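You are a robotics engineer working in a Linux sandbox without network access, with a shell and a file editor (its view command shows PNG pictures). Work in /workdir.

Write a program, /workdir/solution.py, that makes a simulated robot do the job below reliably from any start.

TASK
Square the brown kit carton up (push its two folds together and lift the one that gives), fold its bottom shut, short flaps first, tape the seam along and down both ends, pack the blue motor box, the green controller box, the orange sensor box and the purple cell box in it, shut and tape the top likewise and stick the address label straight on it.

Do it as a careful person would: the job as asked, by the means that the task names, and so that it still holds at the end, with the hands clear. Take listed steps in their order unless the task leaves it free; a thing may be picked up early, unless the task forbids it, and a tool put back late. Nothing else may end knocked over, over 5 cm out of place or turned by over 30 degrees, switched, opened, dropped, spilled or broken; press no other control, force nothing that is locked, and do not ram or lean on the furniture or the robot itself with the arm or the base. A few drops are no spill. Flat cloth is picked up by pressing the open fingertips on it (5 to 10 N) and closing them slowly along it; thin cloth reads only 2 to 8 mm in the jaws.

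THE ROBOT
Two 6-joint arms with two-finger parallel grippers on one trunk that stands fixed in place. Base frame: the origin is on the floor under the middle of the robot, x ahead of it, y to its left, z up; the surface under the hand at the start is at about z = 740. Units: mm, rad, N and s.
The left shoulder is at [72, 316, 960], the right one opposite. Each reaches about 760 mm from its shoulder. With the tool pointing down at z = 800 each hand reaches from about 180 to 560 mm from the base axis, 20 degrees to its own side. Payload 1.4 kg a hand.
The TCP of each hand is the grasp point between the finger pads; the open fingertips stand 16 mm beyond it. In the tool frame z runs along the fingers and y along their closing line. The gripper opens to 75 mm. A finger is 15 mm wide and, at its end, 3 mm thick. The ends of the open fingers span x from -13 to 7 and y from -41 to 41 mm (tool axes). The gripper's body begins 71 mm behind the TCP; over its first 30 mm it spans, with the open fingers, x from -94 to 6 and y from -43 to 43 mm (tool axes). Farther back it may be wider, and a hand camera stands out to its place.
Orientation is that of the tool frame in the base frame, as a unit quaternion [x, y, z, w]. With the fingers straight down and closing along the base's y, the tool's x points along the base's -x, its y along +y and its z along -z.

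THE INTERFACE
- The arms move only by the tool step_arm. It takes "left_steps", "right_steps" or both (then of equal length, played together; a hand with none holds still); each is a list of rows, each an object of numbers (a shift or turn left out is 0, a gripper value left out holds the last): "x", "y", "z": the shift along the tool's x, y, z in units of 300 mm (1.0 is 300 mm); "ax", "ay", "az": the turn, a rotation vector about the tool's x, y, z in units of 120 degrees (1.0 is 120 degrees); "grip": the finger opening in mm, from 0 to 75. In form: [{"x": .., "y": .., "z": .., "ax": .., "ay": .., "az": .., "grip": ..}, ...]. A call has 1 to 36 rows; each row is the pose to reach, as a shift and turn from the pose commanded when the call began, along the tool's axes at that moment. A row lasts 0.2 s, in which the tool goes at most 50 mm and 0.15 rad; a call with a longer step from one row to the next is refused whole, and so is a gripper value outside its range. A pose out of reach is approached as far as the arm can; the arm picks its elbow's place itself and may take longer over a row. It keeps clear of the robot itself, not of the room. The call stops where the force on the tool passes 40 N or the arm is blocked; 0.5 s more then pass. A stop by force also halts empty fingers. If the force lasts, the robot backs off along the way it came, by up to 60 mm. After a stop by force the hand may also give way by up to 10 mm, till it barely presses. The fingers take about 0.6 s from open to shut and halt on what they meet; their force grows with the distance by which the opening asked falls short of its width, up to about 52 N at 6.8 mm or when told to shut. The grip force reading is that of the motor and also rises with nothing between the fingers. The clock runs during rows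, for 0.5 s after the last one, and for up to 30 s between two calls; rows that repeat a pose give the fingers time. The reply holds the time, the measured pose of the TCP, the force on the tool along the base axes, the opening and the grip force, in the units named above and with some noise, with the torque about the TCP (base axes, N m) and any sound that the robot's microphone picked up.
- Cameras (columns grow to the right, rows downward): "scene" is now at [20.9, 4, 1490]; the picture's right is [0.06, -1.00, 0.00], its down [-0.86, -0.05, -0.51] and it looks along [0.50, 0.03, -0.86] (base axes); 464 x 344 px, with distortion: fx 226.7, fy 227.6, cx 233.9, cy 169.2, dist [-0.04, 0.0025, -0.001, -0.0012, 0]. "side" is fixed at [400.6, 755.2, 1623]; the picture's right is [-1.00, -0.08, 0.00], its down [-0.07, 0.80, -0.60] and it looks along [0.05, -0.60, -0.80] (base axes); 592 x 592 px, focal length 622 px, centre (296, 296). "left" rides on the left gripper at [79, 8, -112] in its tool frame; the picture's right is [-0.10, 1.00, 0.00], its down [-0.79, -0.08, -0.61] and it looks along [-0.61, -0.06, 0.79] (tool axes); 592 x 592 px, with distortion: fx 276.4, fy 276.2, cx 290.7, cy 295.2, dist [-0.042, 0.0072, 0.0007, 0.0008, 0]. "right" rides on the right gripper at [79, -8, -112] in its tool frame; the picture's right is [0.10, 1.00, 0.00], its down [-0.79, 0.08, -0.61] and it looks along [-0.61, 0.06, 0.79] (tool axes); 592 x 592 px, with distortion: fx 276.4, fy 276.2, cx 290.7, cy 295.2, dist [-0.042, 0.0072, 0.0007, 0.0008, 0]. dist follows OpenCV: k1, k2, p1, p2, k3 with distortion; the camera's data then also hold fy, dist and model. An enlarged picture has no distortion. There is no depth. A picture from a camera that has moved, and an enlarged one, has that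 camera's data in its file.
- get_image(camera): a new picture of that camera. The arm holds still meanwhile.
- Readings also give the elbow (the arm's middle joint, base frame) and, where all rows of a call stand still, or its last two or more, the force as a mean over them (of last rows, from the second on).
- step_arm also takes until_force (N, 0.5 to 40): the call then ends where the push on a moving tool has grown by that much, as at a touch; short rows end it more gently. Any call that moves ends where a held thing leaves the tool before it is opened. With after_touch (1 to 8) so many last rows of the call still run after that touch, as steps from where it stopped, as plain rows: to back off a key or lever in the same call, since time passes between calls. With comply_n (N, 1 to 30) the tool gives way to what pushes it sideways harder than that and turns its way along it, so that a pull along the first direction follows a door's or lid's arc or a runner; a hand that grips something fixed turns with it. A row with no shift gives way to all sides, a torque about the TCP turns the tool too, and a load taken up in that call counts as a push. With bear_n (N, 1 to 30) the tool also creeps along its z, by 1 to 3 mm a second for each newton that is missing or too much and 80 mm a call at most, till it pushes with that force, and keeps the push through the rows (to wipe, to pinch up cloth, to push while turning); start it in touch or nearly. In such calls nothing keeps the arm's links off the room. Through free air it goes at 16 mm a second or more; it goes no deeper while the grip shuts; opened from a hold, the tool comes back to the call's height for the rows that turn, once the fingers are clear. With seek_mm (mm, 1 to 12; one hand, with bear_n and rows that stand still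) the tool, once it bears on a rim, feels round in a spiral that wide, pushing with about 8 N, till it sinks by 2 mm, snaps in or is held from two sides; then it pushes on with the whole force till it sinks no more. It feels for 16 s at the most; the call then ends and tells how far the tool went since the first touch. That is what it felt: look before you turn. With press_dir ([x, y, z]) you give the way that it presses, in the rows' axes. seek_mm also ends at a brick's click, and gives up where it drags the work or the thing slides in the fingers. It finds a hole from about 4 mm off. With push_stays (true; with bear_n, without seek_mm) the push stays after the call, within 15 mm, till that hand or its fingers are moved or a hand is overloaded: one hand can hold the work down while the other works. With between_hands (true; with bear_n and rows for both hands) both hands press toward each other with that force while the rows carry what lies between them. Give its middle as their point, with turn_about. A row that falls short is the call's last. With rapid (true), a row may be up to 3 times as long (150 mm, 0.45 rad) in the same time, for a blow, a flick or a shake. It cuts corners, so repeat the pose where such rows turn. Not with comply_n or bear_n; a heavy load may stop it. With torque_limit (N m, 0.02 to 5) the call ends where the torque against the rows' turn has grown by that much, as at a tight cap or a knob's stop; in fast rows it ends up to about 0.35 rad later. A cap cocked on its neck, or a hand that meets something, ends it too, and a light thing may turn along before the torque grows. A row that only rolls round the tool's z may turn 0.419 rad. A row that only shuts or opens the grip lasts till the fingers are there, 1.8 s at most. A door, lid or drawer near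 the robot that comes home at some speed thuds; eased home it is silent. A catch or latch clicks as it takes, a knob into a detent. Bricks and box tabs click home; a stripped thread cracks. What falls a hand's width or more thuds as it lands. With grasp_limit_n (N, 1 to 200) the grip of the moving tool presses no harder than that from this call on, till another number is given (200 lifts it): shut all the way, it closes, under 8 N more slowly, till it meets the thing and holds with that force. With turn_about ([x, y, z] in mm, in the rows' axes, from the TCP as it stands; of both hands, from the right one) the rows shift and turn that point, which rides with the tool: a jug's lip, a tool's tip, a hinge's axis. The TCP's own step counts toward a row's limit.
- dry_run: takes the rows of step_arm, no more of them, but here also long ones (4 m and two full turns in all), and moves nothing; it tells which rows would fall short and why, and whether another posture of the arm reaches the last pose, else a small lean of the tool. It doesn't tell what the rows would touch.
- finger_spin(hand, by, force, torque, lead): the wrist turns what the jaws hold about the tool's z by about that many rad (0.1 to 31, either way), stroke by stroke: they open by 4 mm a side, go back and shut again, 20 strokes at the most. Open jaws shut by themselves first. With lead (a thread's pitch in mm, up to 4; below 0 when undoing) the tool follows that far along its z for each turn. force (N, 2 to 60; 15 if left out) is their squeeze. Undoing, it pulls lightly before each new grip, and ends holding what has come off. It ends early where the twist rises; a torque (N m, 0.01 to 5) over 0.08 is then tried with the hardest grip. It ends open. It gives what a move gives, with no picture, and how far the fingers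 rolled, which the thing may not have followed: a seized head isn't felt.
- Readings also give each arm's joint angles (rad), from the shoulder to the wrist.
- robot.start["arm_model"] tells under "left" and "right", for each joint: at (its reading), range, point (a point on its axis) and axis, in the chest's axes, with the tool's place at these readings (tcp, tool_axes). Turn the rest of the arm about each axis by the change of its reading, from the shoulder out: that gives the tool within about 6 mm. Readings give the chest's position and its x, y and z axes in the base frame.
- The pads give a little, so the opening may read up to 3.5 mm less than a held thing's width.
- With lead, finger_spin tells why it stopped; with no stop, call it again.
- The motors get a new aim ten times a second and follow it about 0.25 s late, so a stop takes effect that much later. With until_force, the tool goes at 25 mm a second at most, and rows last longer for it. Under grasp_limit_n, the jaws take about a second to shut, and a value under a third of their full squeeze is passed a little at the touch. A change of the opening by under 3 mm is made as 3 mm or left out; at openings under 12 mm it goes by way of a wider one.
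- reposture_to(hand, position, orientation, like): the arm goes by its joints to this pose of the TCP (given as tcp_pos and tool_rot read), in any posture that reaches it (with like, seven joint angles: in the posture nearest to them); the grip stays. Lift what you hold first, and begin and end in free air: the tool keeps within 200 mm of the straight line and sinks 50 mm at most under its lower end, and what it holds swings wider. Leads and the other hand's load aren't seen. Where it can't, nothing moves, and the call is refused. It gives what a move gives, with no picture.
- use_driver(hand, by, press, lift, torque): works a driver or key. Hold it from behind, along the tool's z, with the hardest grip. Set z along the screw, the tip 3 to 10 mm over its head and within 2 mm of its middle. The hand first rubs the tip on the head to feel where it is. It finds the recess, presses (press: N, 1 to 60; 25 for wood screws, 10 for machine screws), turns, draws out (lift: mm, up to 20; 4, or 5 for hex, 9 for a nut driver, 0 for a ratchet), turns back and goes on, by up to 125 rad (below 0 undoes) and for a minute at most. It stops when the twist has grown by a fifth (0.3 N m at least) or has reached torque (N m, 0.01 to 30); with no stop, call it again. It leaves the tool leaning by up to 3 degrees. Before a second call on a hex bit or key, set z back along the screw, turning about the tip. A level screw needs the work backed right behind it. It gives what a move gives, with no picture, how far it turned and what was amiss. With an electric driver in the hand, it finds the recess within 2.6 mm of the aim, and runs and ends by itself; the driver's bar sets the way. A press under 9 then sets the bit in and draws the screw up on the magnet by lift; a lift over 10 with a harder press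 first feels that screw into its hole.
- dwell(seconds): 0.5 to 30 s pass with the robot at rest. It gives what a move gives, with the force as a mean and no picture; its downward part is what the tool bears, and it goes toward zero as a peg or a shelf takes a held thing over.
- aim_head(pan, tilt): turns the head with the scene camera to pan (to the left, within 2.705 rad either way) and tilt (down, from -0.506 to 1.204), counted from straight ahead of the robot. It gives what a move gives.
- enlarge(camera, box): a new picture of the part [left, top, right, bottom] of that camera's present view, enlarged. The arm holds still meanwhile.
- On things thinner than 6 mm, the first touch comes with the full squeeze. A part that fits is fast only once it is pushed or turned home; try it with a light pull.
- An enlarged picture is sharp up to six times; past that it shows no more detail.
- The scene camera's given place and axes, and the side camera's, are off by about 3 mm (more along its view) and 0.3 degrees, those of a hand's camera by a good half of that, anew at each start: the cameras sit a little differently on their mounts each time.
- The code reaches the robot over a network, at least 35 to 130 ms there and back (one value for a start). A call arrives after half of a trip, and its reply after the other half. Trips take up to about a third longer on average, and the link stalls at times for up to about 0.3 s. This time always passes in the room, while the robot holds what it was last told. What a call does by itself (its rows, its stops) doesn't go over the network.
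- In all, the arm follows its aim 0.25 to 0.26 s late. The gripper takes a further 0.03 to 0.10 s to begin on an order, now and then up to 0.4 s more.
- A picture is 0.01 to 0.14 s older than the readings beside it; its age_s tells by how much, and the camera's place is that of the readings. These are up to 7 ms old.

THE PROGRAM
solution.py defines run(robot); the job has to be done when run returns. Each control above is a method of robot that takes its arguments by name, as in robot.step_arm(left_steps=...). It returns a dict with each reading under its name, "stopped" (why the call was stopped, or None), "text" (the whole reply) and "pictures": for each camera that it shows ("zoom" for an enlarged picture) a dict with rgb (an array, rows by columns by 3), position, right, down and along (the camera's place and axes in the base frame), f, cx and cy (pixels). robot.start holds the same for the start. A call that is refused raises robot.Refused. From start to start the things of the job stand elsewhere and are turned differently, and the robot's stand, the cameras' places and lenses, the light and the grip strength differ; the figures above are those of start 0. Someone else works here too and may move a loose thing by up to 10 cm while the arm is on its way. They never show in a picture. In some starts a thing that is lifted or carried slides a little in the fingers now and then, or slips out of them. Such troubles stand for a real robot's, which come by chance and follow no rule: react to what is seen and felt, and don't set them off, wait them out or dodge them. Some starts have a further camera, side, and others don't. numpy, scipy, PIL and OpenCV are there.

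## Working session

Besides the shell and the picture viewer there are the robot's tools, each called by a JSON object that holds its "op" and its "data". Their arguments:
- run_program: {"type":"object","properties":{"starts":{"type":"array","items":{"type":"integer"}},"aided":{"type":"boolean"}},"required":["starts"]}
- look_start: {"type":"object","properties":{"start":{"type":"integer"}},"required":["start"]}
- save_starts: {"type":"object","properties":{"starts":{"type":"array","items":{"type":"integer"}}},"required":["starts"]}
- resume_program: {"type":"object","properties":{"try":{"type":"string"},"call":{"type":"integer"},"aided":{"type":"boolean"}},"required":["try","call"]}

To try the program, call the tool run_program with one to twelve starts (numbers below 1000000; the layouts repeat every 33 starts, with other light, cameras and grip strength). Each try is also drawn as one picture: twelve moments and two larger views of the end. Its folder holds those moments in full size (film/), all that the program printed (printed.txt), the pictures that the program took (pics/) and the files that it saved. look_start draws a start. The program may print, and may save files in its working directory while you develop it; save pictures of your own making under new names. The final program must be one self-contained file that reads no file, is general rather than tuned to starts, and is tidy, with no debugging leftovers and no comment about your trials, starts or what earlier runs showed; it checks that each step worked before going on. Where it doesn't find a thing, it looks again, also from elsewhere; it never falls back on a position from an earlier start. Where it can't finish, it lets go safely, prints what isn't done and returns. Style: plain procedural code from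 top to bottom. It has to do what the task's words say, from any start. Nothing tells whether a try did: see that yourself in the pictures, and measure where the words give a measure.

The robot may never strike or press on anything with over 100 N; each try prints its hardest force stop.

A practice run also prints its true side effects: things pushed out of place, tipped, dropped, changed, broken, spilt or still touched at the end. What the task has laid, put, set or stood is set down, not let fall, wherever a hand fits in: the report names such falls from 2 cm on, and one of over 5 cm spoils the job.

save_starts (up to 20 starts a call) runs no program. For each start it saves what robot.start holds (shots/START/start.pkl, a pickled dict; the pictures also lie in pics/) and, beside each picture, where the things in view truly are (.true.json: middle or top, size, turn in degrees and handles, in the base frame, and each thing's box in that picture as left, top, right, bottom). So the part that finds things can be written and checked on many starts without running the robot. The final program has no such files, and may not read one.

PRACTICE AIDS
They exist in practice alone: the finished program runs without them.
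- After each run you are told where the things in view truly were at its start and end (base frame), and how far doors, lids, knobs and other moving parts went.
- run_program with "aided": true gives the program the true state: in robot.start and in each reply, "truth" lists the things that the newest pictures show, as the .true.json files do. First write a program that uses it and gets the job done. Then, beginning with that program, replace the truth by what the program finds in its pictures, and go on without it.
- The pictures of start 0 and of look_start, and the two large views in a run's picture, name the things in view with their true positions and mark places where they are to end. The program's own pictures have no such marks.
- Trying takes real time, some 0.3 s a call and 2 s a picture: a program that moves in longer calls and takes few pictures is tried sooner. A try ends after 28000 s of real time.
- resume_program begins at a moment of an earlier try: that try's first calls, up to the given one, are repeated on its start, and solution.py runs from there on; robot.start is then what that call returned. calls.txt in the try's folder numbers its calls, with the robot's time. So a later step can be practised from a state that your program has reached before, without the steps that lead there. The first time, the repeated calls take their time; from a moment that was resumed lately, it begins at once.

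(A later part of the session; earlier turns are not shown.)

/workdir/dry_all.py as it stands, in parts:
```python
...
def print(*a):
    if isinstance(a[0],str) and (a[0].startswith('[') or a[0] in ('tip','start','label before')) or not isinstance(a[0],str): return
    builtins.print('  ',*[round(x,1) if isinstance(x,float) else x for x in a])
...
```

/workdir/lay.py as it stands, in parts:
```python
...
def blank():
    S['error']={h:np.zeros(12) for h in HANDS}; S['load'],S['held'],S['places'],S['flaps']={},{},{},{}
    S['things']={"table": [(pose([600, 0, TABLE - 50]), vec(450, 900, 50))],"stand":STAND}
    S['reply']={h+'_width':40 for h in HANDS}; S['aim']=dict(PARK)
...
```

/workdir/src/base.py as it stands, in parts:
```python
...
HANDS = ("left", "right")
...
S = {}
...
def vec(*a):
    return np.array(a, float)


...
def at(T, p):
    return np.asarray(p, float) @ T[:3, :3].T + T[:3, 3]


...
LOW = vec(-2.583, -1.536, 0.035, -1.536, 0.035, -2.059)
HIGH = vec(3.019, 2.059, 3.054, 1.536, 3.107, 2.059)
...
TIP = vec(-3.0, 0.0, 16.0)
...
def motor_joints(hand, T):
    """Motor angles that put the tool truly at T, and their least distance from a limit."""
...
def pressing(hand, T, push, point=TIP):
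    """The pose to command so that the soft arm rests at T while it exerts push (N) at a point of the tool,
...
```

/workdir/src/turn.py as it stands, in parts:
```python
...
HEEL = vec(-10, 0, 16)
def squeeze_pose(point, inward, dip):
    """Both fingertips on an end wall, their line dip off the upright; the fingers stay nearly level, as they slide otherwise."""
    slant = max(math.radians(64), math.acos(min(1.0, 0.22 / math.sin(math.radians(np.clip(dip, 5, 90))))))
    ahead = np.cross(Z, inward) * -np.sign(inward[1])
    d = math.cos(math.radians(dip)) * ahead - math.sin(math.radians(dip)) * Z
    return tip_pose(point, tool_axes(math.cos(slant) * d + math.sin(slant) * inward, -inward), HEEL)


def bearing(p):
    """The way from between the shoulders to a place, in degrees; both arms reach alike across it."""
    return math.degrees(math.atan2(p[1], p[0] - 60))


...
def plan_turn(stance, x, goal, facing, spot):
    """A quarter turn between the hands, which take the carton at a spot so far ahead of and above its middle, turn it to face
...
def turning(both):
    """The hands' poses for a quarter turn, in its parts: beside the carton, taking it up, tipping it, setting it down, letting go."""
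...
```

View /workdir/v/a.png

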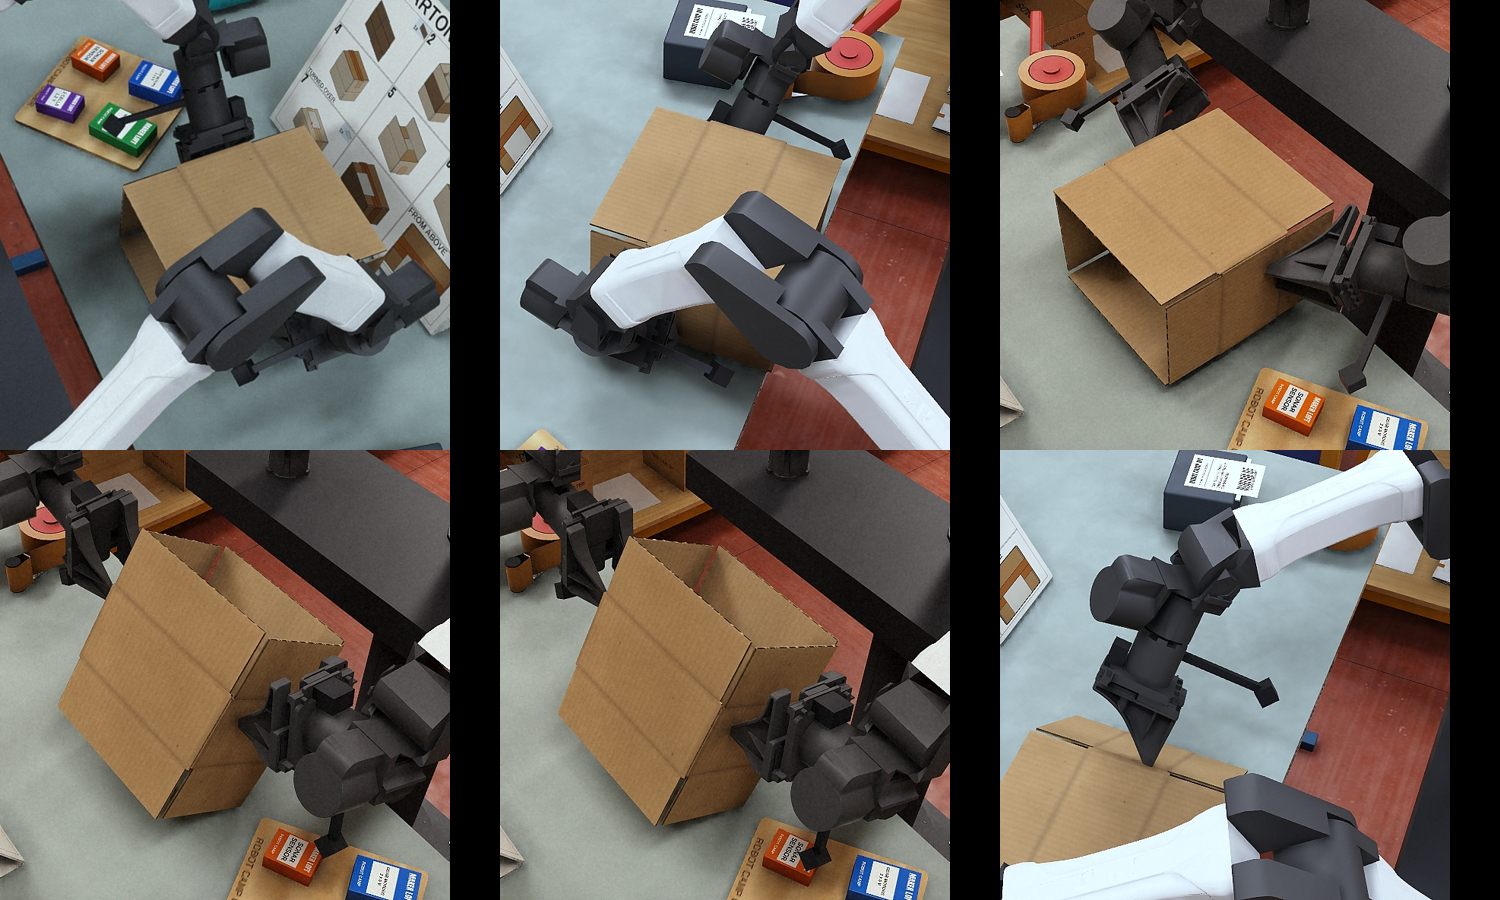

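```bash
cd /workdir && cat lib.py; ls runs/090_start220/n0* | tail -5; for s in 226; do echo "== $s"; sed -n '14,200p' runs/090_start$s/out.txt | grep -v "^  \|Traceback" | cut -c1-200 | head -64; done
```

```text
import glob,pickle,os,sys,json
from PIL import Image
for p in open('/workdir/src/ORDER').read().split(): exec(compile(open('/workdir/src/'+p).read(),p,'exec'))
np.set_printoptions(precision=1, suppress=True, linewidth=170)
def grid(ims,cols,size,out='/workdir/v/a.png'):
    ims=[cv2.resize(np.ascontiguousarray(i),(size,int(size*i.shape[0]/i.shape[1])),interpolation=cv2.INTER_AREA) for i in ims]
    h=max(i.shape[0] for i in ims); W=np.zeros((h*((len(ims)+cols-1)//cols),size*cols,3),np.uint8)
    for k,i in enumerate(ims): W[h*(k//cols):h*(k//cols)+i.shape[0],size*(k%cols):size*(k%cols+1)]=i
    Image.fromarray(W).save(out)
def tr(start,name):
    for t in start['truth']:
        if t['name'].replace('brown kit ','')==name: return t
DEV={}
for _n in ('note','report','report_thing','show','snap','tell','film','mark','tipsnap','trace'): globals()[_n]=lambda *a,**k: None
runs/090_start220/n0056_carton.pkl
runs/090_start220/n0074_carton.pkl
runs/090_start220/n0076_carton.pkl
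runs/090_start220/n0083_carton.pkl
runs/090_start220/n0086_carton.pkl
== 226
[54] SEEN lying [ 446.8 -114.2 -107.7    0.9] share 0.97 TRUE lying [ 444.4 -113.5 -107.6    2.1] rms 0.4 err [ 2.5 -0.7 -0.1 -1.2]
== mark step0 call 54 t 60.4
slide till [ 446.8 -114.2 -107.7    0.9] [445.  -65.  -90.    0.9] 18.124964031392043
tips lying [ 446.8 -114.2 -107.7    0.9] [445.  -65.  -90.    0.9] {'left': (np.float64(25.0), (15, 0, -40)), 'right': (np.float64(25.0), (0, 0, -40))}
[56] stayed [ 0.2 -0.3 -0.  -0. ] 109/114
[57] slid l tip [424.3  73.  754.7] off [ 47.6 -33.5  30.8] roff [-6.7 -9.2 -0.4] F [ 4.3 -3.1  5.9] w 0.0 m 1.06 
[57] slid r tip [ 413.4 -107.   754.1] off [ -2.2 -12.7  14.5] roff [-1.8  0.6 -0.9] F [-2.4 -3.5  5.8] w 0.0 m 0.78 
[59] slid carton ([446.0, -3.0, 742.0], -95.0, 0) bw=178.0 lw=2.0
[64] SEEN lying [442.7 -77.8 -94.9   1.2] share 1.00 
[66] stayed [ 0.1  0.2 -0.  -0. ] 156/156
[70] touch l tip [461.2 111.8 744.5] off [ 23.5 -44.6  78.5] roff [-14.1  -1.4   2.4] F [-2.2 -1.1 20.6] w 0.0 m 0.54 
[70] touch r tip [ 427.4 -257.   747.7] off [  1.  -13.3  -2.6] roff [-2.  -0.3 -0.5] F [ 2.2 -5.  -1.4] w 0.0 m 0.87 
start 0.0 hinge 104.86885403345795 747.6562708327547 stop -116.86897982213745 742.0870964366094
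[71] arc[(4.5, 32)] r tip [ 425.9 -237.9  766.7] off [ 18.5 -96.1 -53.1] roff [-22.5  -5.7  -2.2] F [ -0.7 -25.6   1.6] w 0.0 m 0.45 
[72] arc[(25, 11)] r tip [ 426.1 -231.4  805.5] off [  2.4 -28.8 -13.4] roff [-5.2 -0.8 -0.8] F [-1.9 -7.8 -0.2] w 0.0 m 0.76 
[73] arc[(92, 5)] r tip [440.7 -97.5 895. ] off [ 2.2 -6.5  6.3] roff [-0.3 -0.6 -0.7] F [-5.1 -3.5  3.1] w 0.0 m 0.71 
[76] over r tip [436.4  -8.9 853.2] off [10.2 13.8 53. ] roff [ 8.1 -1.7 -0. ] F [-4.3 -6.8 12.8] w 0.0 m 0.63 
[77] over carton ([447.0, -8.0, 742.0], -94.0, 0) bw=45.0 lw=135.0 rw=135.0
[83] SEEN lying [455.5   4.3 -93.5  91.2] share 0.92 
== mark step1 call 83 t 110.5
turn lying [455.5   4.3 -93.5  91.2] [420.  -25.  -91.2  90. ] 15.5
[86] stayed [-0.1  0.2 -0.1  0. ] 109/118
[89] lifted l tip [411.5 102.5 849.9] off [ 27.8  34.  -18. ] roff [ 3.2  2.1 10.3] F [-1.5 12.   0.4] w 40.0 m 0.19 
[89] lifted r tip [ 408.2 -125.1  850.1] off [ 26.3 -32.9 -16.9] roff [ -4.    1.9 -10.4] F [  1.1 -13.6  -1. ] w 40.0 m 0.26 
[90] li carton ([437.0, -12.0, 767.0], -91.0, 0) bw=90.7 lw=89.3
[91] turned l tip [430.6  87.  914. ] off [ 16.7  30.3 -22.8] roff [6.6 0.8 7. ] F [-3.2 11.4 -0.6] w 40.0 m 0.05 
[91] turned r tip [ 424.2 -138.5  917.5] off [  5.9 -30.5 -21.2] roff [-6.7 -0.3 -2.4] F [-4.7 -8.3 -0.5] w 40.0 m 0.06 
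[92] tu carton ([374.0, -29.0, 847.0], -92.0, 57) bw=87.4 lw=92.6
[93] down l tip [438.2  86.  906.1] off [18.3 18.9  9.7] roff [ 0.5 -2.9  3.1] F [-3.2  3.   3.9] w 40.0 m 0.09 
[93] down r tip [ 428.1 -138.7  911.3] off [  7.7 -20.5  13.4] roff [-0.9  0.6 -3.1] F [-1.  -8.4  6.1] w 40.0 m 0.11 
[94] do carton ([373.0, -27.0, 845.0], -93.0, 61) bw=88.3 lw=91.7
[98] SEEN lying [324.4  -8.6 -86.4  83. ] share 0.87 TRUE lying [325.3 -16.3 -86.6  89.2] rms 0.5 err [-0.9  7.7  0.2 -6.2]
== mark lying call 98 t 134.2
turn lying [324.4  -8.6 -86.4  83. ] None -1000
tips lying [324.4  -8.6 -86.4  83. ] [450.   0. -90.  83.] {'left': (np.float64(25.0), (0, 0, -40)), 'right': (np.float64(25.0), (0, 0, -40))}
[100] stayed [-0.1  0.6 -0.7 -0.1] 71/115
[101] slid l tip [447.1 123.2 757.1] off [ -3.8  23.6 -10.7] roff [5.3 0.7 1.1] F [-2.7  5.8  0.4] w 0.0 m 0.65 
[101] slid r tip [ 454.6 -105.3  758.7] off [  2.2 -24.8 -10.4] roff [-4.8  0.3 -1.4] F [ 4.7 -7.7  0.7] w 0.0 m 0.74 
[102] slid carton ([451.0, 9.0, 742.0], -89.0, 0) bw=91.3 ftf=1.0 lw=88.7 rbf=1.1
[107] SEEN lying [453.5   7.3 -89.4  88.4] share 0.92 
== mark lying call 107 t 153.0
turn lying [453.5   7.3 -89.4  88.4] [420.  -25.  -91.2  90. ] 15.5
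[110] stayed [-0.3  0.2 -0.1  0. ] 107/115
[113] lifted l tip [411.2 105.3 849.3] off [ 28.5  35.1 -18.4] roff [ 3.3  2.1 11.1] F [ 0.4 11.7 -4.1] w 40.0 m 0.19 
[113] lifted r tip [ 409.4 -122.4  849.7] off [ 28.4 -31.6 -17.3] roff [ -3.6   1.2 -10.4] F [  1.5 -11.   -4.2] w 40.0 m 0.26 
[114] li carton ([436.0, -10.0, 766.0], -91.0, 1) bw=89.7 lw=90.3 rbf=1.1
[115] turned l tip [430.9  87.2 914.3] off [ 17.1  30.6 -22.5] roff [6.6 1.  6. ] F [-0.5 12.1  1.6] w 40.0 m 0.05 
[115] turned r tip [ 422.9 -138.2  919. ] off [  4.5 -30.1 -19.8] roff [-6.6  0.4 -2.2] F [-2.1 -9.3  0.2] w 40.0 m 0.06 
[116] tu carton ([373.0, -29.0, 850.0], -94.0, 57) bw=86.2 lw=93.8 rbf=1.1
[117] down l tip [438.9  86.2 905. ] off [19.1 19.1  8.7] roff [ 1.  -3.   3.7] F [-2.5  6.2  5.6] w 40.0 m 0.09 
[117] down r tip [ 427.2 -138.   909.9] off [  6.8 -19.7  12.1] roff [-0.7  1.2 -3.2] F [-4.4 -7.5  7.8] w 40.2 m 0.11 
[118] do carton ([373.0, -28.0, 844.0], -94.0, 60) bw=86.6 lw=93.4 rbf=1.1
[122] SEEN lying [ 390.6  -13.5 -134.3   90.2] share 0.80 
== mark lying call 122 t 176.7
turn lying [ 390.6  -13.5 -134.3   90.2] None -1000
tips lying [ 390.6  -13.5 -134.3   90.2] [450.    0.  -90.   90.2] {'left': (np.float64(16.325772207034795), (30, 0, -40)), 'right': (np.float64(14.277019593089449), (0, 0, -40))}
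[124] stayed [-0.1 -0.1 -0.4  0.1] 72/96
[125] slid l tip [481.3  79.8 758.8] off [0. 0. 0.] roff [0. 0. 0.] F [1.5 1.3 2. ] w 0.0 m 0.37 
[125] slid r tip [ 299.2 -108.2  770. ] off [0. 0. 0.] roff [0. 0. 0.] F [ 0.  -0.8  2.6] w 0.0 m 0.24 
[126] slid carton ([390.0, -16.0, 742.0], -134.0, 0) bw=89.0 ftf=1.2 lw=91.0 rbf=1.2 rtf=1.4
[133] SEEN lying [ 390.5  -13.6 -134.2   90.2] share 0.85 
== mark lying call 133 t 197.8
turn lying [ 390.5  -13.6 -134.2   90.2] None -1000
tips lying [ 390.5  -13.6 -134.2   90.2] [450.    0.  -90.   90.2] {'left': (np.float64(16.333355866113223), (30, 0, -40)), 'right': (np.float64(14.271232881720891), (0, 0, -40))}
```

```bash
cd /workdir && cat > g3.py <<'E'
from lay import *
blank()
def lim(hand,T):
    q,m=motor_joints(hand,T); d=np.concatenate([q-LOW,HIGH-q]); k=d.argmin(); return m,('-' if k<6 else '+')+str(k%6+1)
for name,z,xs in (('start',740+78+20,(360,400,440,480)),('start up',740+78+20+25,(360,400,440,480)),('end',740+159,(330,370,410,450,490)),('end up',740+205,(330,370,410,450,490))):
  for x in xs:
    out=[]
    for y in (0,-50,50):
        ok=[];why={}
        for dip in range(0,130,3):
            T=pressing('left',squeeze_pose(vec(x,y+113,z),-Y,dip),-14*Y,HEEL); T0=squeeze_pose(vec(x,y+113+30,z),-Y,dip)
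            m=min(lim('left',T),lim('left',T0))
            why[dip]=m[1]
            if m[0]>0.05: ok.append(dip)
        out.append(f"{ok[0]}({why.get(ok[0]-3)})..{ok[-1]}({why.get(ok[-1]+3)}) n{len(ok)}" if ok else '-')
    print(name,x,out)
E
python3 g3.py
```

```text
start 360 ['36(-4)..129(None) n32', '42(-4)..129(None) n30', '27(-4)..30(-6) n2']
start 400 ['30(-4)..129(None) n34', '33(-4)..129(None) n33', '24(-4)..33(-6) n4']
start 440 ['24(-4)..123(+4) n34', '27(-4)..129(None) n35', '18(-4)..36(-6) n7']
start 480 ['18(-4)..114(+4) n33', '18(-4)..129(None) n38', '15(-4)..42(-6) n10']
start up 360 ['30(-4)..129(None) n34', '33(-4)..129(None) n33', '24(-4)..30(-6) n3']
start up 400 ['24(-4)..126(+4) n35', '27(-4)..129(None) n35', '21(-4)..33(-6) n5']
start up 440 ['21(-4)..120(+4) n34', '21(-4)..129(None) n37', '15(-4)..36(-6) n8']
start up 480 ['15(-4)..111(+4) n33', '15(-4)..129(None) n39', '12(-4)..42(-6) n11']
end 330 ['33(+3)..129(None) n33', '33(+3)..129(None) n33', '-']
end 370 ['21(-4)..126(+4) n36', '24(-4)..129(None) n36', '18(-4)..33(-6) n6']
end 410 ['18(-4)..120(+4) n35', '18(-4)..129(None) n38', '15(-4)..36(-6) n8']
end 450 ['12(-4)..114(+4) n35', '15(-4)..129(None) n39', '12(-4)..39(-6) n10']
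end 490 ['9(-4)..105(+4) n33', '9(-4)..129(None) n41', '6(-4)..42(-6) n13']
end up 330 ['24(+3)..120(+4) n33', '24(+3)..129(None) n36', '24(+3)..27(-6) n2']
end up 370 ['12(-4)..117(+4) n36', '12(-4)..129(None) n40', '9(-4)..33(-6) n9']
end up 410 ['9(-4)..111(+4) n35', '9(-4)..129(None) n41', '6(-4)..36(-6) n11']
end up 450 ['6(-4)..105(+4) n34', '6(-4)..129(None) n42', '3(-4)..39(-6) n13']
end up 490 ['0(None)..99(+4) n34', '0(None)..123(+4) n42', '0(None)..42(-6) n15']
```

```bash
cd /workdir && cat > g4.py <<'E'
from lay import *
def load(s,mk,run='090'):
    n,st=pickle.load(open(f'runs/{run}_start{s}/mark_{mk}.pkl','rb')); S.clear(); S.update(st); S['reply']={h+'_width':40 for h in HANDS}
def lim(hand,T):
    q,m=motor_joints(hand,T); d=np.concatenate([q-LOW,HIGH-q]); k=d.argmin(); return round(m,2),('-' if k<6 else '+')+str(k%6+1)
if __name__=='__main__':
  for s in (226,216,199):
    load(s,'step1'); stance,x=S['carton']; print(s,x,S['error'])
    for dx,dy,share,spot in itertools.product((0,25),(0,-25),(0.3,),[(-32, 10), (-32, 30)]):
        goal=vec(420+dx,dy); score,both,after=plan_turn(stance,x,goal,share*bearing(goal),spot)
        if both:
            st=sum(turning(both),[]); print(goal,spot,round(score,1),[(h[0],min((lim(h,p[h]),i) for i,p in enumerate(st))) for h in HANDS])
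        else: print(goal,spot,None)
E
python3 g4.py
```

```text
226 [455.5   4.3 -93.5  91.2] {'left': array([ 0.6, -1.2,  1. , -2.3,  3.5, -2.7, -5.2, -5.9,  2.3, -0.4, -0.1, -0. ]), 'right': array([-0.5, -0.4,  0.4,  0.9, -1.2,  0.1,  9.9,  0.6,  3.3, -0.7, -0.4, -0. ])}
[420.   0.] (-32, 10) None
[420.   0.] (-32, 30) None
[420. -25.] (-32, 10) 16.5 [('l', ((np.float64(0.05), '-5'), 12)), ('r', ((np.float64(0.04), '-6'), 15))]
[420. -25.] (-32, 30) 16.5 [('l', ((np.float64(0.05), '-5'), 12)), ('r', ((np.float64(0.05), '-6'), 15))]
[445.   0.] (-32, 10) None
[445.   0.] (-32, 30) None
[445. -25.] (-32, 10) 16.5 [('l', ((np.float64(0.05), '-5'), 12)), ('r', ((np.float64(0.05), '-6'), 15))]
[445. -25.] (-32, 30) None
216 [484.7 -16.1 -78.3  91.4] {'left': array([ 0.6, -1.7,  1.1,  0.5,  2.5,  0.8,  6.6,  2. , -0.1, -0.4, -0.1, -0. ]), 'right': array([-0.3, -1.2,  0.5,  2.3,  0.7,  0.8, 10.5,  8.9, -5.6,  0.2, -0.6, -0. ])}
[420.   0.] (-32, 10) -6.5 [('l', ((np.float64(0.05), '-5'), 12)), ('r', ((np.float64(-0.06), '-6'), 0))]
[420.   0.] (-32, 30) 2.5 [('l', ((np.float64(0.05), '-5'), 12)), ('r', ((np.float64(0.06), '-5'), 12))]
[420. -25.] (-32, 10) None
[420. -25.] (-32, 30) None
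[445.   0.] (-32, 10) 16.5 [('l', ((np.float64(-0.03), '-4'), 3)), ('r', ((np.float64(0.06), '-5'), 12))]
[445.   0.] (-32, 30) 16.5 [('l', ((np.float64(0.05), '-5'), 12)), ('r', ((np.float64(0.06), '-5'), 12))]
[445. -25.] (-32, 10) None
[445. -25.] (-32, 30) None
199 [451.7  31.2 -96.2  90.6] {'left': array([-0.2, -1. ,  1.3, -0.2,  0.1, -7.4,  4.6, -4.2,  3.2,  0.4, -0.3,  0. ]), 'right': array([ 0.1, -0.8, -0. ,  4.1,  0.6, -1. , 18.9,  5.5, -2.2,  0.1, -0.3,  0. ])}
[420.   0.] (-32, 10) 31.2 [('l', ((np.float64(0.06), '-5'), 11)), ('r', ((np.float64(0.06), '-5'), 11))]
[420.   0.] (-32, 30) 34.5 [('l', ((np.float64(0.06), '-5'), 11)), ('r', ((np.float64(0.05), '-4'), 3))]
[420. -25.] (-32, 10) 15.9 [('l', ((np.float64(-0.11), '-6'), 0)), ('r', ((np.float64(0.05), '-6'), 15))]
[420. -25.] (-32, 30) None
[445.   0.] (-32, 10) 34.5 [('l', ((np.float64(0.06), '-5'), 11)), ('r', ((np.float64(-0.06), '-4'), 3))]
[445.   0.] (-32, 30) 32.7 [('l', ((np.float64(0.06), '-5'), 12)), ('r', ((np.float64(0.05), '-4'), 3))]
[445. -25.] (-32, 10) None
[445. -25.] (-32, 30) 25.5 [('l', ((np.float64(0.05), '-6'), 0)), ('r', ((np.float64(0.05), '-4'), 3))]
```

```bash
cd /workdir && for s in 207; do echo "== $s"; sed -n '1,200p' runs/090_start$s/out.txt | grep -v "^  \|Traceback" | cut -c1-220 | head -70; done; grep -n "stopped=[^N]" runs/090_start207/log.txt | cut -c1-200 | head -20;  grep -n "stopped=[^N]" runs/090_start226/log.txt | cut -c1-200 | head -3
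```

```text
== 207
[24] SEEN gun [ 510.2 -352.7    3. ] ([506.0, -356.0, 769.0], 2.0, 0)
[27] SEEN label [ 479.4 -512.1    8. ] ([476.0, -513.0, 815.0], -82.0, 0)
[30] SEEN purple [541.6 273.9  15. ] ([535.0, 273.0, 759.0], 102.0, 0)
[33] SEEN green [434.1 260.7   4.5] ([429.0, 260.0, 759.0], 93.0, 0)
[36] SEEN blue [442.5 160.9  10.1] ([439.0, 160.0, 762.0], 100.0, 0)
[39] SEEN orange [549.5 173.7   1.1] ([546.0, 174.0, 760.0], 91.0, 0)
== mark surveyed call 40 t 40.3
gun to [ 443.2 -398.7   60. ] 14.362113374251058
[42] SEEN gun [ 507.8 -358.7    0. ] ([506.0, -356.0, 769.0], 2.0, 0)
[44] at gun r tip [ 456.  -375.8  750.6] off [1.1 0.9 2.8] roff [-0.1 -0.1  0.1] F [-0.6 -0.3  0.8] w 50.0 m 1.11 
[45] gripped r tip [ 455.8 -375.7  749.5] off [1.  1.1 1.7] roff [-0.2 -0.3  0.5] F [-1.7 -0.3  1.1] w 21.8 m 1.11 
[48] laid r tip [ 318.6 -550.2  751.5] off [ 3.9 -2.8  5.9] roff [-0.1 -0.6 -0.1] F [ 2.3 -0.8 -0.1] w 21.8 m 0.11 
[51] SEEN gun [ 332.4 -493.7   60. ] ([332.0, -503.0, 769.0], 61.0, 0)
[53] SEEN lying [ 465.8 -100.   -92.2    1.4] share 1.00 TRUE lying [ 461.5 -100.9  -91.9    2.1] rms 0.4 err [ 4.3  0.9 -0.3 -0.7]
== mark step0 call 53 t 60.4
slide till [ 465.8 -100.   -92.2    1.4] [ 485.  -115.   -80.     1.4] 5.076662091845261
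tips lying [ 465.8 -100.   -92.2    1.4] [ 485.  -115.   -80.     1.4] {'left': (np.float64(25.0), (0, 0, -40)), 'right': (np.float64(25.0), (0, 0, -40))}
[55] stayed [ 0.4 -0.5 -0.1 -0.1] 111/111
[56] slid l tip [437.8  30.  754.1] off [20.8  7.6 24.1] roff [-0.1 -2.7  0.8] F [6.9 1.5 8.8] w 0.0 m 0.52 
[56] slid r tip [ 452.  -151.1  754.9] off [-21.   16.7  19.9] roff [ 3.6  4.5 -0.2] F [-0.1  2.7  7.8] w 0.0 m 0.49 
[58] slid carton ([466.0, -36.0, 742.0], -87.0, 0) bw=178.0 lw=2.0 rw=2.0
[63] SEEN lying [ 474.9 -110.   -87.2    1.3] share 1.00 TRUE lying [ 470.  -110.9  -86.9    2.1] rms 0.5 err [ 4.9  0.9 -0.3 -0.8]
tips lying [ 474.9 -110.   -87.2    1.3] [ 485.  -115.   -80.     1.3] {'left': (np.float64(25.0), (0, 0, -40)), 'right': (np.float64(25.0), (0, 0, -40))}
[65] stayed [ 0.5 -0.6 -0.1 -0.2] 95/95
[66] slid l tip [437.6  28.8 754. ] off [22.4  2.5 25.1] roff [-1.3 -3.4  0.7] F [5.4 1.8 7.2] w 0.0 m 0.52 
[66] slid r tip [ 448.6 -151.4  754.3] off [-22.9  13.8  19.2] roff [ 2.4  4.8 -0.4] F [-6.2  0.8  6.3] w 0.0 m 0.49 
[67] slid carton ([466.0, -38.0, 742.0], -86.0, 0) bw=178.0 lw=2.0 rw=2.0
[72] SEEN lying [ 476.4 -111.3  -86.4    1.3] share 1.00 TRUE lying [ 471.9 -112.7  -86.3    2.1] rms 0.4 err [ 4.6  1.3 -0.  -0.8]
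[74] stayed [ 0.   0.  -0.1  0.1] 150/150
[78] touch l tip [468.8  82.  747.2] off [ 71.3 -52.9  77. ] roff [-15.3 -12.7  -0.2] F [-1.8 -1.  22.2] w 0.0 m 1.05 
[78] touch r tip [ 485.3 -287.4  745.5] off [  2.7 -13.   -4.4] roff [-1.8 -0.9 -0.8] F [ 1.4 -4.8 -0.5] w 0.0 m 0.53 
start 0.0 hinge 101.2501129256995 745.4685024462156 stop -118.37627187934841 745.8445523936646
[79] arc[(4.5, 32)] r tip [ 476.1 -273.7  752.2] off [  46.  -126.8  -60.6] roff [-26.1 -13.8  -2.5] F [  5.2 -30.8  -1.9] w 0.0 m 0.40 
[80] arc[(25, 11)] r tip [ 479.2 -268.1  798.1] off [ 13.3 -45.1 -15.4] roff [-7.8 -3.4 -1.7] F [-3.1 -8.1  0.9] w 0.0 m 0.57 
[81] arc[(92, 5)] r tip [ 545.5 -228.9  903.6] off [  77.8 -110.1   18.5] roff [-16.7 -17.   -9.5] F [  3.5 -20.3   8.1] w 0.0 m 0.61 
[84] over r tip [ 516.7 -152.4  800.3] off [  0.6 -10.1  -6.9] roff [-1.5  0.1 -0.4] F [ 3.9 -1.7 -0.2] w 0.0 m 0.29 
[85] over carton ([472.0, 97.0, 760.0], -81.0, 10) bw=178.0 lw=2.0 rw=2.0
[91] SEEN lying [499.3  22.8 -78.8   0.9] share 0.81 
slide till [499.3  22.8 -78.8   0.9] [ 485.  -115.   -80.     0.9] 5.076453229176458
tips lying [499.3  22.8 -78.8   0.9] [ 485.  -115.   -80.     0.9] {'left': (np.float64(1.2163381231401935), (30, 15, 32)), 'right': (np.float64(25.0), (15, 0, -40))}
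[93] stayed [-0.1  0.   0.  -0. ] 97/109
[94] slid l tip [509.9  34.2 758.5] off [41.8 -3.6 39.3] roff [-3.  -8.4  1.8] F [0.6 3.6 8.6] w 0.0 m 1.05 
[94] slid r tip [ 466.1 -151.4  757.7] off [27.8 28.3 26.8] roff [ 5.6 -5.5  0.5] F [3.1 3.9 6.9] w 0.0 m 0.95 
[95] slid carton ([473.0, -38.0, 742.0], -80.0, 0) bw=178.0 lw=2.0 rw=2.0
[100] SEEN lying [ 490.2 -111.2  -80.6    1.3] share 1.00 TRUE lying [ 485.7 -112.1  -80.3    2.2] rms 0.6 err [ 4.5  0.9 -0.3 -0.9]
[102] stayed [ 0.3  0.2 -0.1  0.1] 141/141
[106] touch l tip [460.3  78.7 746.9] off [ 88.6 -58.3  78. ] roff [-16.1 -17.1  -0.6] F [ 2.2 -0.5 18.2] w 0.0 m 0.98 
[106] touch r tip [ 516.4 -285.7  745.7] off [  4.2 -14.6  -2.5] roff [-1.8 -1.3 -0.6] F [ 3.7 -5.5 -0.3] w 0.0 m 0.37 
start 0.0 hinge 101.44397505168165 745.7128914789957 stop -118.03038508561984 746.3665614183129
[107] arc[(4.5, 32)] r tip [ 504.9 -276.7  750. ] off [  62.4 -139.6  -60.3] roff [-26.3 -18.7  -2.6] F [  7.2 -30.2  -1.5] w 0.0 m 0.38 
[108] arc[(25, 11)] r tip [ 507.  -268.9  797.2] off [ 18.9 -50.9 -14.6] roff [-8.2 -5.2 -2. ] F [-1.  -9.8 -0.3] w 0.0 m 0.42 
[109] arc[(92, 5)] r tip [ 568.4 -219.2  911.6] off [  88.8 -101.2   27.4] roff [-13.9 -19.6  -9.5] F [  6.3 -19.5   8.5] w 0.0 m 0.56 
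[112] over r tip [ 524.5 -135.5  809. ] off [-1.6 -1.8 -2.9] roff [0.4 0.4 0.2] F [ 5.2  0.7 -0.2] w 0.0 m 0.23 
[113] over carton ([480.0, 18.0, 742.0], -73.0, 0) bw=178.0 lw=2.0 rw=2.0
beyond reach right [ 561.4 -219.2  927.4] [ -2.3  69.5  13.7  87.9  49.8 -15.9]
beyond reach right [ 563.5 -232.   929.1] [ -3.7  69.5  13.7  89.   49.6 -17.7]
beyond reach right [ 551.3 -230.9  911.4] [ -3.6  71.4  13.7  90.5  49.8 -17.6]
[119] SEEN lying [505.8 -52.3 -73.8   1.5] share 1.00 
slide till [505.8 -52.3 -73.8   1.5] [ 485.  -115.   -80.     1.5] 5.07668067128774
tips lying [505.8 -52.3 -73.8   1.5] [ 485.  -115.   -80.     1.5] {'left': (np.float64(21.635985594724023), (0, 0, -40)), 'right': (13.087118187338618, (0, 0, -40))}
[121] stayed [ 0.4 -0.6 -0.1 -0.2] 78/78
[122] slid l tip [431.6  23.1 753.2] off [ 9.3  4.4 21.7] roff [-0.5 -1.4  0.7] F [-4.2  6.6  8.1] w 0.0 m 0.51 
[122] slid r tip [ 463.8 -154.6  754.9] off [18.4 20.6 22.4] roff [ 4.3 -3.7 -0.3] F [5.  1.9 7.5] w 0.0 m 0.50 
[123] slid carton ([468.0, -40.0, 742.0], -79.0, 0) bw=178.0 lw=2.0 rw=2.0
[128] SEEN lying [ 486.1 -112.7  -79.7    1.4] share 1.00 TRUE lying [ 481.6 -114.   -79.5    2.1] rms 0.5 err [ 4.4  1.3 -0.3 -0.7]
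[130] stayed [-0.   0.1 -0.1  0.1] 135/135
[134] touch l tip [453.2  77.1 746.8] off [ 86.6 -58.1  76.4] roff [-15.9 -16.7  -0.8] F [ 0.1 -0.8 20. ] w 0.0 m 0.96 
[134] touch r tip [ 517.  -286.4  745.5] off [  6.1 -14.2   0.5] roff [-1.8 -1.9 -0.6] F [ 3.3 -4.7  0.9] w 0.0 m 0.32 
start 0.0 hinge 101.40060522018996 745.5103852996092 stop -117.92207006754518 746.1295464121816
[135] arc[(4.5, 32)] r tip [ 513.7 -280.2  745.8] off [0. 0. 0.] roff [0. 0. 0.] F [ 4.2 -2.  -0.5] w 0.0 m 0.34 stopped in row 10 (right hand): the arm was blocked; the commanded pos
135:#135 step_arm {'left_steps': 10, 'right_steps': 10} real 909.1 stopped=stopped in row 10 (right hand): the arm was blocked; the commanded pose is now the measured one | t: 229.7 | left_tcp_pos: [4
```

View /workdir/runs/090_start207/film.png

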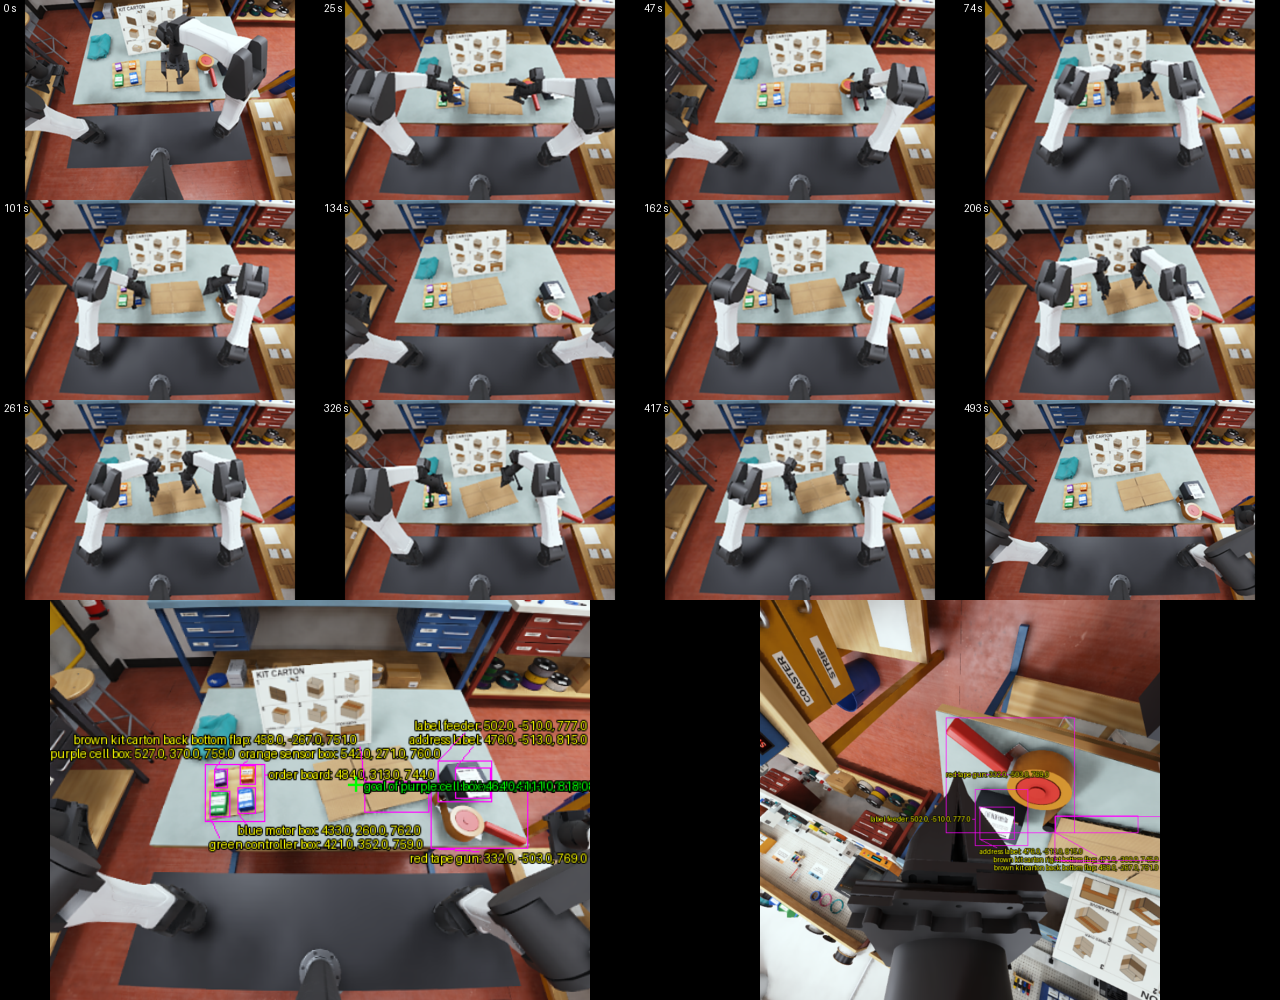

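```bash
cd /workdir && cat > g5.py <<'E'
from lay import *
import re
for f in sorted(glob.glob('runs/090_*/')):
    rows={r['n']:r for r in map(json.loads,open(f+'rec.jsonl'))}
    txt=open(f+'out.txt').read()
    for m in re.finditer(r'\[(\d+)\] touch l',txt):
        n=int(m.group(1)); out=[]
        tip=lambda r,h: at(np.array(r[h]['T']),TIP)
        d0=np.linalg.norm(tip(rows[n],'left')-tip(rows[n],'right'))
        for k in range(n+1,n+4):
            if k in rows: r=rows[k]; out.append(f"d {np.linalg.norm(tip(r,'left')-tip(r,'right'))-d0:6.1f} z {tip(r,'right')[2]:.0f} Lz {tip(r,'left')[2]:.0f} Lmove {np.linalg.norm(tip(r,'left')-tip(rows[n],'left')):.0f} F {np.linalg.norm(r['right']['F']):.0f}")
        print(f[14:17],n,f"x {tip(rows[n],'right')[0]:.0f} d0 {d0:.1f} z0 {tip(rows[n],'right')[2]:.1f} Lz {tip(rows[n],'left')[2]:.1f} |",' | '.join(out))
E
python3 g5.py; grep -h "^\[.*\] 90 \|^\[.*\] 86 " runs/090_*/out.txt | cut -c1-30 | tr '\n' ' '
```

```text
198 70 x 451 d0 371.8 z0 748.1 Lz 744.0 | d   -0.1 z 759 Lz 744 Lmove 10 F 28 | d   -3.5 z 802 Lz 743 Lmove 11 F 10 | d -103.2 z 896 Lz 743 Lmove 11 F 3
199 71 x 408 d0 370.1 z0 749.5 Lz 744.3 | d   -3.3 z 768 Lz 744 Lmove 14 F 27 | d   -3.8 z 808 Lz 744 Lmove 15 F 8 | d  -98.6 z 897 Lz 744 Lmove 15 F 4
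204 72 x 394 d0 367.8 z0 749.8 Lz 741.5 | d   -2.7 z 767 Lz 741 Lmove 13 F 27 | d   -5.1 z 808 Lz 741 Lmove 16 F 8 | d  -96.7 z 897 Lz 741 Lmove 16 F 7
207 78 x 485 d0 369.8 z0 745.5 Lz 747.2 | d   -1.6 z 752 Lz 747 Lmove 13 F 31 | d   -2.5 z 798 Lz 746 Lmove 14 F 9 | d    0.1 z 904 Lz 746 Lmove 14 F 22
207 106 x 516 d0 368.7 z0 745.7 Lz 746.9 | d    0.6 z 750 Lz 748 Lmove 11 F 31 | d   -1.2 z 797 Lz 747 Lmove 13 F 10 | d    0.3 z 912 Lz 747 Lmove 14 F 22
207 134 x 517 d0 369.1 z0 745.5 Lz 746.8 | d   -1.6 z 746 Lz 746 Lmove 6 F 5 | d   -0.8 z 748 Lz 746 Lmove 6 F 2 | d   27.7 z 819 Lz 814 Lmove 71 F 7
207 183 x 512 d0 369.5 z0 745.3 Lz 747.3 | d   -0.4 z 753 Lz 746 Lmove 18 F 26 | d   -2.1 z 799 Lz 746 Lmove 20 F 9 | d    0.8 z 905 Lz 746 Lmove 20 F 21
207 211 x 516 d0 368.9 z0 746.7 Lz 746.9 | d    0.9 z 751 Lz 748 Lmove 5 F 31 | d   94.8 z 803 Lz 750 Lmove 28 F 1 | d  -14.7 z 816 Lz 750 Lmove 37 F 2
215 71 x 456 d0 365.6 z0 748.8 Lz 745.4 | d    1.2 z 757 Lz 745 Lmove 12 F 28 | d   -2.5 z 804 Lz 744 Lmove 13 F 9 | d -102.8 z 896 Lz 744 Lmove 13 F 7
216 70 x 516 d0 369.5 z0 745.4 Lz 747.7 | d   -3.0 z 754 Lz 748 Lmove 13 F 30 | d   -5.0 z 797 Lz 748 Lmove 13 F 9 | d -103.7 z 898 Lz 748 Lmove 13 F 4
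218 71 x 437 d0 370.5 z0 747.6 Lz 743.3 | d    0.9 z 755 Lz 743 Lmove 13 F 26 | d   -2.3 z 802 Lz 743 Lmove 15 F 10 | d  -99.0 z 897 Lz 743 Lmove 15 F 3
220 60 x 505 d0 366.8 z0 749.5 Lz 748.6 | d   -1.4 z 759 Lz 747 Lmove 13 F 28 | d   -1.4 z 802 Lz 748 Lmove 14 F 8 | d  -99.7 z 901 Lz 748 Lmove 14 F 5
225 73 x 436 d0 373.3 z0 748.2 Lz 743.4 | d   -1.2 z 767 Lz 744 Lmove 15 F 28 | d   -5.4 z 807 Lz 743 Lmove 15 F 8 | d -100.0 z 894 Lz 743 Lmove 15 F 7
226 70 x 427 d0 370.3 z0 747.7 Lz 744.5 | d   -0.7 z 767 Lz 745 Lmove 18 F 26 | d   -2.2 z 805 Lz 744 Lmove 18 F 8 | d  -96.1 z 895 Lz 743 Lmove 18 F 7
230 63 x 351 d0 372.1 z0 748.8 Lz 742.4 | d   -1.7 z 764 Lz 742 Lmove 13 F 26 | d   -3.1 z 808 Lz 742 Lmove 14 F 7 | d  -97.8 z 897 Lz 742 Lmove 14 F 6
[107] 86 4.8 {'l': ([1.0, -4.0 [136] 90 7.4 {'l': ([5.0, 2.0] [319] 86 5.4 {'l': ([-4.0, -4. [349] 90 7.4 {'l': ([8.0, -3.0 [108] 86 4.6 {'l': ([1.0, -4.0 [138] 90 7.3 {'l': ([6.0, 1.0] [117] 86 4.9 {'l': ([-2.0, -2. [147] 90 7.3 {'l': ([8.0, -2.0 [340] 86 4.9 {'l': ([-2.0, -2. [370] 90 6.8 {'l': ([8.0, -4.0 [108] 86 5.1 {'l': ([2.0, -4.0 [137] 90 7.1 {'l': ([6.0, -0.0 [331] 86 5.3 {'l': ([-2.0, -3. [360] 90 7.8 {'l': ([8.0, -3.0 [110] 86 4.6 {'l': ([2.0, -4.0 [139] 90 7.4 {'l': ([6.0, 0.0] [110] 86 5.1 {'l': ([2.0, -3.0 [140] 90 6.9 {'l': ([6.0, 1.0] 
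```

```bash
cd /workdir && cat mk.py; cat src/cal.py; cat runs/090_start209/out.txt | cut -c1-200; ls runs/090_start209 runs/090_start209/pics
```

```text
#!/usr/bin/env python3
"""mk.py exp.py [try mark]: builds solution.py from src parts + an experiment; with a mark, embeds the saved state as BLOB."""
import sys, glob, base64, zlib, pickle, os
parts = [p for p in open('/workdir/src/ORDER').read().split()]
txt = ''.join(open('/workdir/src/' + p).read() for p in parts)
txt += open('/workdir/src/dev.py').read() + '\n' + open('/workdir/exp/common.py').read()
if len(sys.argv) > 2:
    d = glob.glob(f'/workdir/runs/{sys.argv[2]}*')[0]
    f = glob.glob(d + f'/**/mark_{sys.argv[3]}.pkl', recursive=True)[0]
    raw = open(f, 'rb').read()
    print('resume', os.path.basename(d), 'call', pickle.loads(raw)[0])
    txt += f'\nBLOB = {base64.b64encode(zlib.compress(raw))!r}\n'
else:
    txt += '\nBLOB = None\n'
txt += '\n' + open(sys.argv[1]).read()
compile(txt, 'solution.py', 'exec')
open('/workdir/solution.py', 'w').write(txt)


# ---------------------------------------------------------------- learning where the hands truly are

PARK = {h: pose([190, 500 * SIDE[h], 985], tool_axes(-Z, -X)) for h in HANDS}


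def on_table(x):
    return pose([x[0], x[1], TABLE], rot(Z, x[2]))


def table_numbers(T):
    return vec(T[0, 3], T[1, 3], math.degrees(math.atan2(T[1, 0], T[0, 0])))


def find_flat_carton():
    """The pose of the flat carton, and the picture that shows it."""
    for pan, tilt in ((0.0, 1.04), (0.2, 0.95), (-0.2, 1.15)):
        call("aim_head", pan=pan, tilt=tilt)
        pic = picture("scene")
        brown = np.clip((brownness(pic) - 0.04) / 0.04, 0, 1)
        T, score = find_shape(pic, brown, TABLE + 9, oblong((185, 125)), 224, range(-135, -44, 3), (150, 800, -450, 450), 4.0, 12.0)
        if score < 0.6:
            continue
        pic = picture("scene", at(T, CORNERS * (215, 160, 0)))
        x, agree = fit([pic], lambda x: ([pic["C"]], list(panels(on_table(x), 2).values())),
                       table_numbers(T @ pose([-75, 0, 0])), (15, 15, 4), (14, 8, 5, 3))
        if agree[0][0] > 0.3 * agree[0][1]:
            return on_table(x), pic
    raise Trouble("I can't find the flat carton")


def viewpoints(hand, target, count):
    """Poses in widely different postures from which the hand's camera sees a point."""
    s, choices = SIDE[hand], []
    for x, y, z, roll in itertools.product((220, 300, 380, 460), (150, 230, 310), (960, 1030), range(0, 360, 20)):
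        eye = vec(x, s * y, z)
        R = tool_axes(target - eye, rot(Z, roll) @ X) @ rot(Y, 25)
        T = pose(eye - R @ vec(79, 0, -112), R)
        q, margin = motor_joints(hand, T)
        body = at(T, [[0, 41, 16], [0, -41, 16], [100, 0, -112], [-94, 0, -90], WRIST])
        clear = body[:, 2].min() > 845 and (s * body[:, 1]).min() > 35 and 185 < body[:, 0].min() and body[:, 0].max() < 570
        if margin > 0.15 and q[1] > 0.1 and q[2] < 2.3 and clear and np.linalg.norm(target - eye) < 450:
            choices.append((q * (1, 1, 1, 1, 1.5, 0.6), T))
    if len(choices) < count:
        raise Trouble("the carton is out of the hands' sight")
    chosen = [min(choices, key=lambda c: c[0][5])]
    while len(chosen) < count:
        chosen.append(max(choices, key=lambda c: min(np.linalg.norm(c[0] - d[0]) for d in chosen)))
    return [T for _, T in sorted(chosen, key=lambda c: c[0][5])]


def fingertip_pixel(light, guess):
    u, v = np.int32(np.round(guess))
    big = cv2.resize(light[v - 16:v + 24, u - 16:u + 16], None, fx=4, fy=4, interpolation=cv2.INTER_CUBIC)
    dark, bright = np.percentile(big[-24:], 15), np.median(big[:40])
    parts = cv2.connectedComponents(np.uint8(big < (dark + bright) / 2))[1]
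    rows, columns = np.nonzero(parts == np.bincount(parts[-1], parts[-1] > 0).argmax())
    if bright < 1.5 * dark + 20 or rows.min() < 4:
        return guess
    return vec(u - 16.4 + columns[rows < rows.min() + 6].mean() / 4, v - 16.5 + rows.min() / 4)


def camera_mount(hand, pics):
    """Where the camera sits on the hand, from where it sees the open fingertips."""
    M, tips = S["given mount"][hand], np.array([[6.2, -39.15, 16], [6.2, 39.15, 16]])
    light = np.sort([np.asarray(p["rgb"], np.float32).sum(2) for p in pics], 0)[-2]
    guess = project(pics[0], M, tips)
    seen = np.array([fingertip_pixel(light, g) for g in guess])
    J = np.column_stack([(project(pics[0], shifted(M, d), tips) - guess).ravel() for d in np.eye(3)])
    return shifted(M, np.linalg.solve(J.T @ J + np.eye(3) * 0.05, J.T @ (seen - guess).ravel()))


def solve_errors(carton, scene, pics):
    """Fits the arms' errors, the head camera's error and the carton's place to the pictures of the carton."""
    mounts = {h: camera_mount(h, pics[h]) for h in HANDS}
    arm = [1.0, 1.5, 1.5, 3.5, 2.5, 3.5, 10, 10, 7, 0.4, 0.4, 0.05] + [0.7] * 3 + [0.17] * 3

    def mount(hand, x):
        return pose(TIP) @ nudge(x[12:18]) @ pose(-TIP) @ mounts[hand]

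    def cameras(hand, x):
        return [true_pose(hand, p["q"], x[:12]) @ mount(hand, x) for p in pics[hand]]

    flat = list(panels(carton, 2).values())
    first = [fit(pics[h], lambda x: (cameras(h, x), flat), np.zeros(18), arm, (40, 30, 20, 12, 8))[0] for h in HANDS]
    x, agree = fit([scene] + pics["left"] + pics["right"],
                   lambda x: ([scene["C"] @ nudge(x[3:9])] + cameras("left", x[9:27]) + cameras("right", x[27:]),
                              list(panels(on_table(x), 2).values())),
                   np.r_[table_numbers(carton), np.zeros(42)], [8, 8, 2, 3, 3, 6, 0.3, 0.3, 0.3] + arm * 2, (6, 4, 3, 3),
                   np.r_[table_numbers(carton), np.zeros(6), first[0], first[1]])
    good = np.array([a > 0.3 * n for a, n in agree[1:]])
    if min(part.mean() for part in np.split(good, 2)) < 0.7:
        return None
    S["mount"]["scene"] = S["mount"]["scene"] @ nudge(x[3:9])
    S["lens"]["scene"]["C"] = camera_pose(S["lens"]["scene"]) @ S["mount"]["scene"]
    for h, part in zip(HANDS, (x[9:27], x[27:])):
        S["error"][h], S["mount"][h] = part[:12], mount(h, part)
        S["aim"][h] = true_pose(h, joints_for(h, S["sent"][h])[0])
    return on_table(x)


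def calibrate():
    """Looks at the flat carton with every camera; gives the carton's pose."""
    start = S["robot"].start["pictures"]
    S["given mount"] = {h: inv(read_pose(h)) @ camera_pose(start[h]) for h in HANDS}
    S["mount"] = dict(S["given mount"], scene=np.eye(4))
    S["lens"] = {h: start[h] for h in HANDS}
    for _ in range(3):
        travel(PARK, grips={h: 75 for h in HANDS})
        carton, scene = find_flat_carton()
        views = {h: viewpoints(h, at(carton, [75, 0, 0]), 5) for h in HANDS}
        pics = {h: [] for h in HANDS}
        for k in range(5):
            travel({h: views[h][k] for h in HANDS}, hold=2)
            for h in HANDS:
                pics[h].append(picture(h))
        note("calibration", (carton, scene, pics))
        carton = solve_errors(carton, scene, pics)
        if carton is not None:
            return carton
    raise Trouble("the hands' cameras don't agree on where the carton is")
I have to stop: I can't find the flat carton. Not done: find the things and make room; square the carton up; stand it bottom up; fold and tape its bottom; stand it upright; pack the four boxes; fold a
Traceback (most recent call last):
  File "solution.py", line 2119, in work
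    step(); mark(f'step{k}')
    ~~~~^^
  File "solution.py", line 2078, in get_ready
    survey(calibrate()); mark('surveyed')
           ~~~~~~~~~^^
  File "solution.py", line 744, in calibrate
    carton, scene = find_flat_carton()
                    ~~~~~~~~~~~~~~~~^^
  File "solution.py", line 663, in find_flat_carton
    raise Trouble("I can't find the flat carton")
<run_path>.Trouble: I can't find the flat carton

runs/090_start209:
calls.txt
film
film.png
log.txt
out.txt
pics
printed.txt
rec.jsonl
solution.py

runs/090_start209/pics:
000_left.json
000_left.png
000_right.json
000_right.png
000_scene.json
000_scene.png
000_side.json
000_side.png
003_scene.json
003_scene.png
005_scene.json
005_scene.png
007_scene.json
007_scene.png
```

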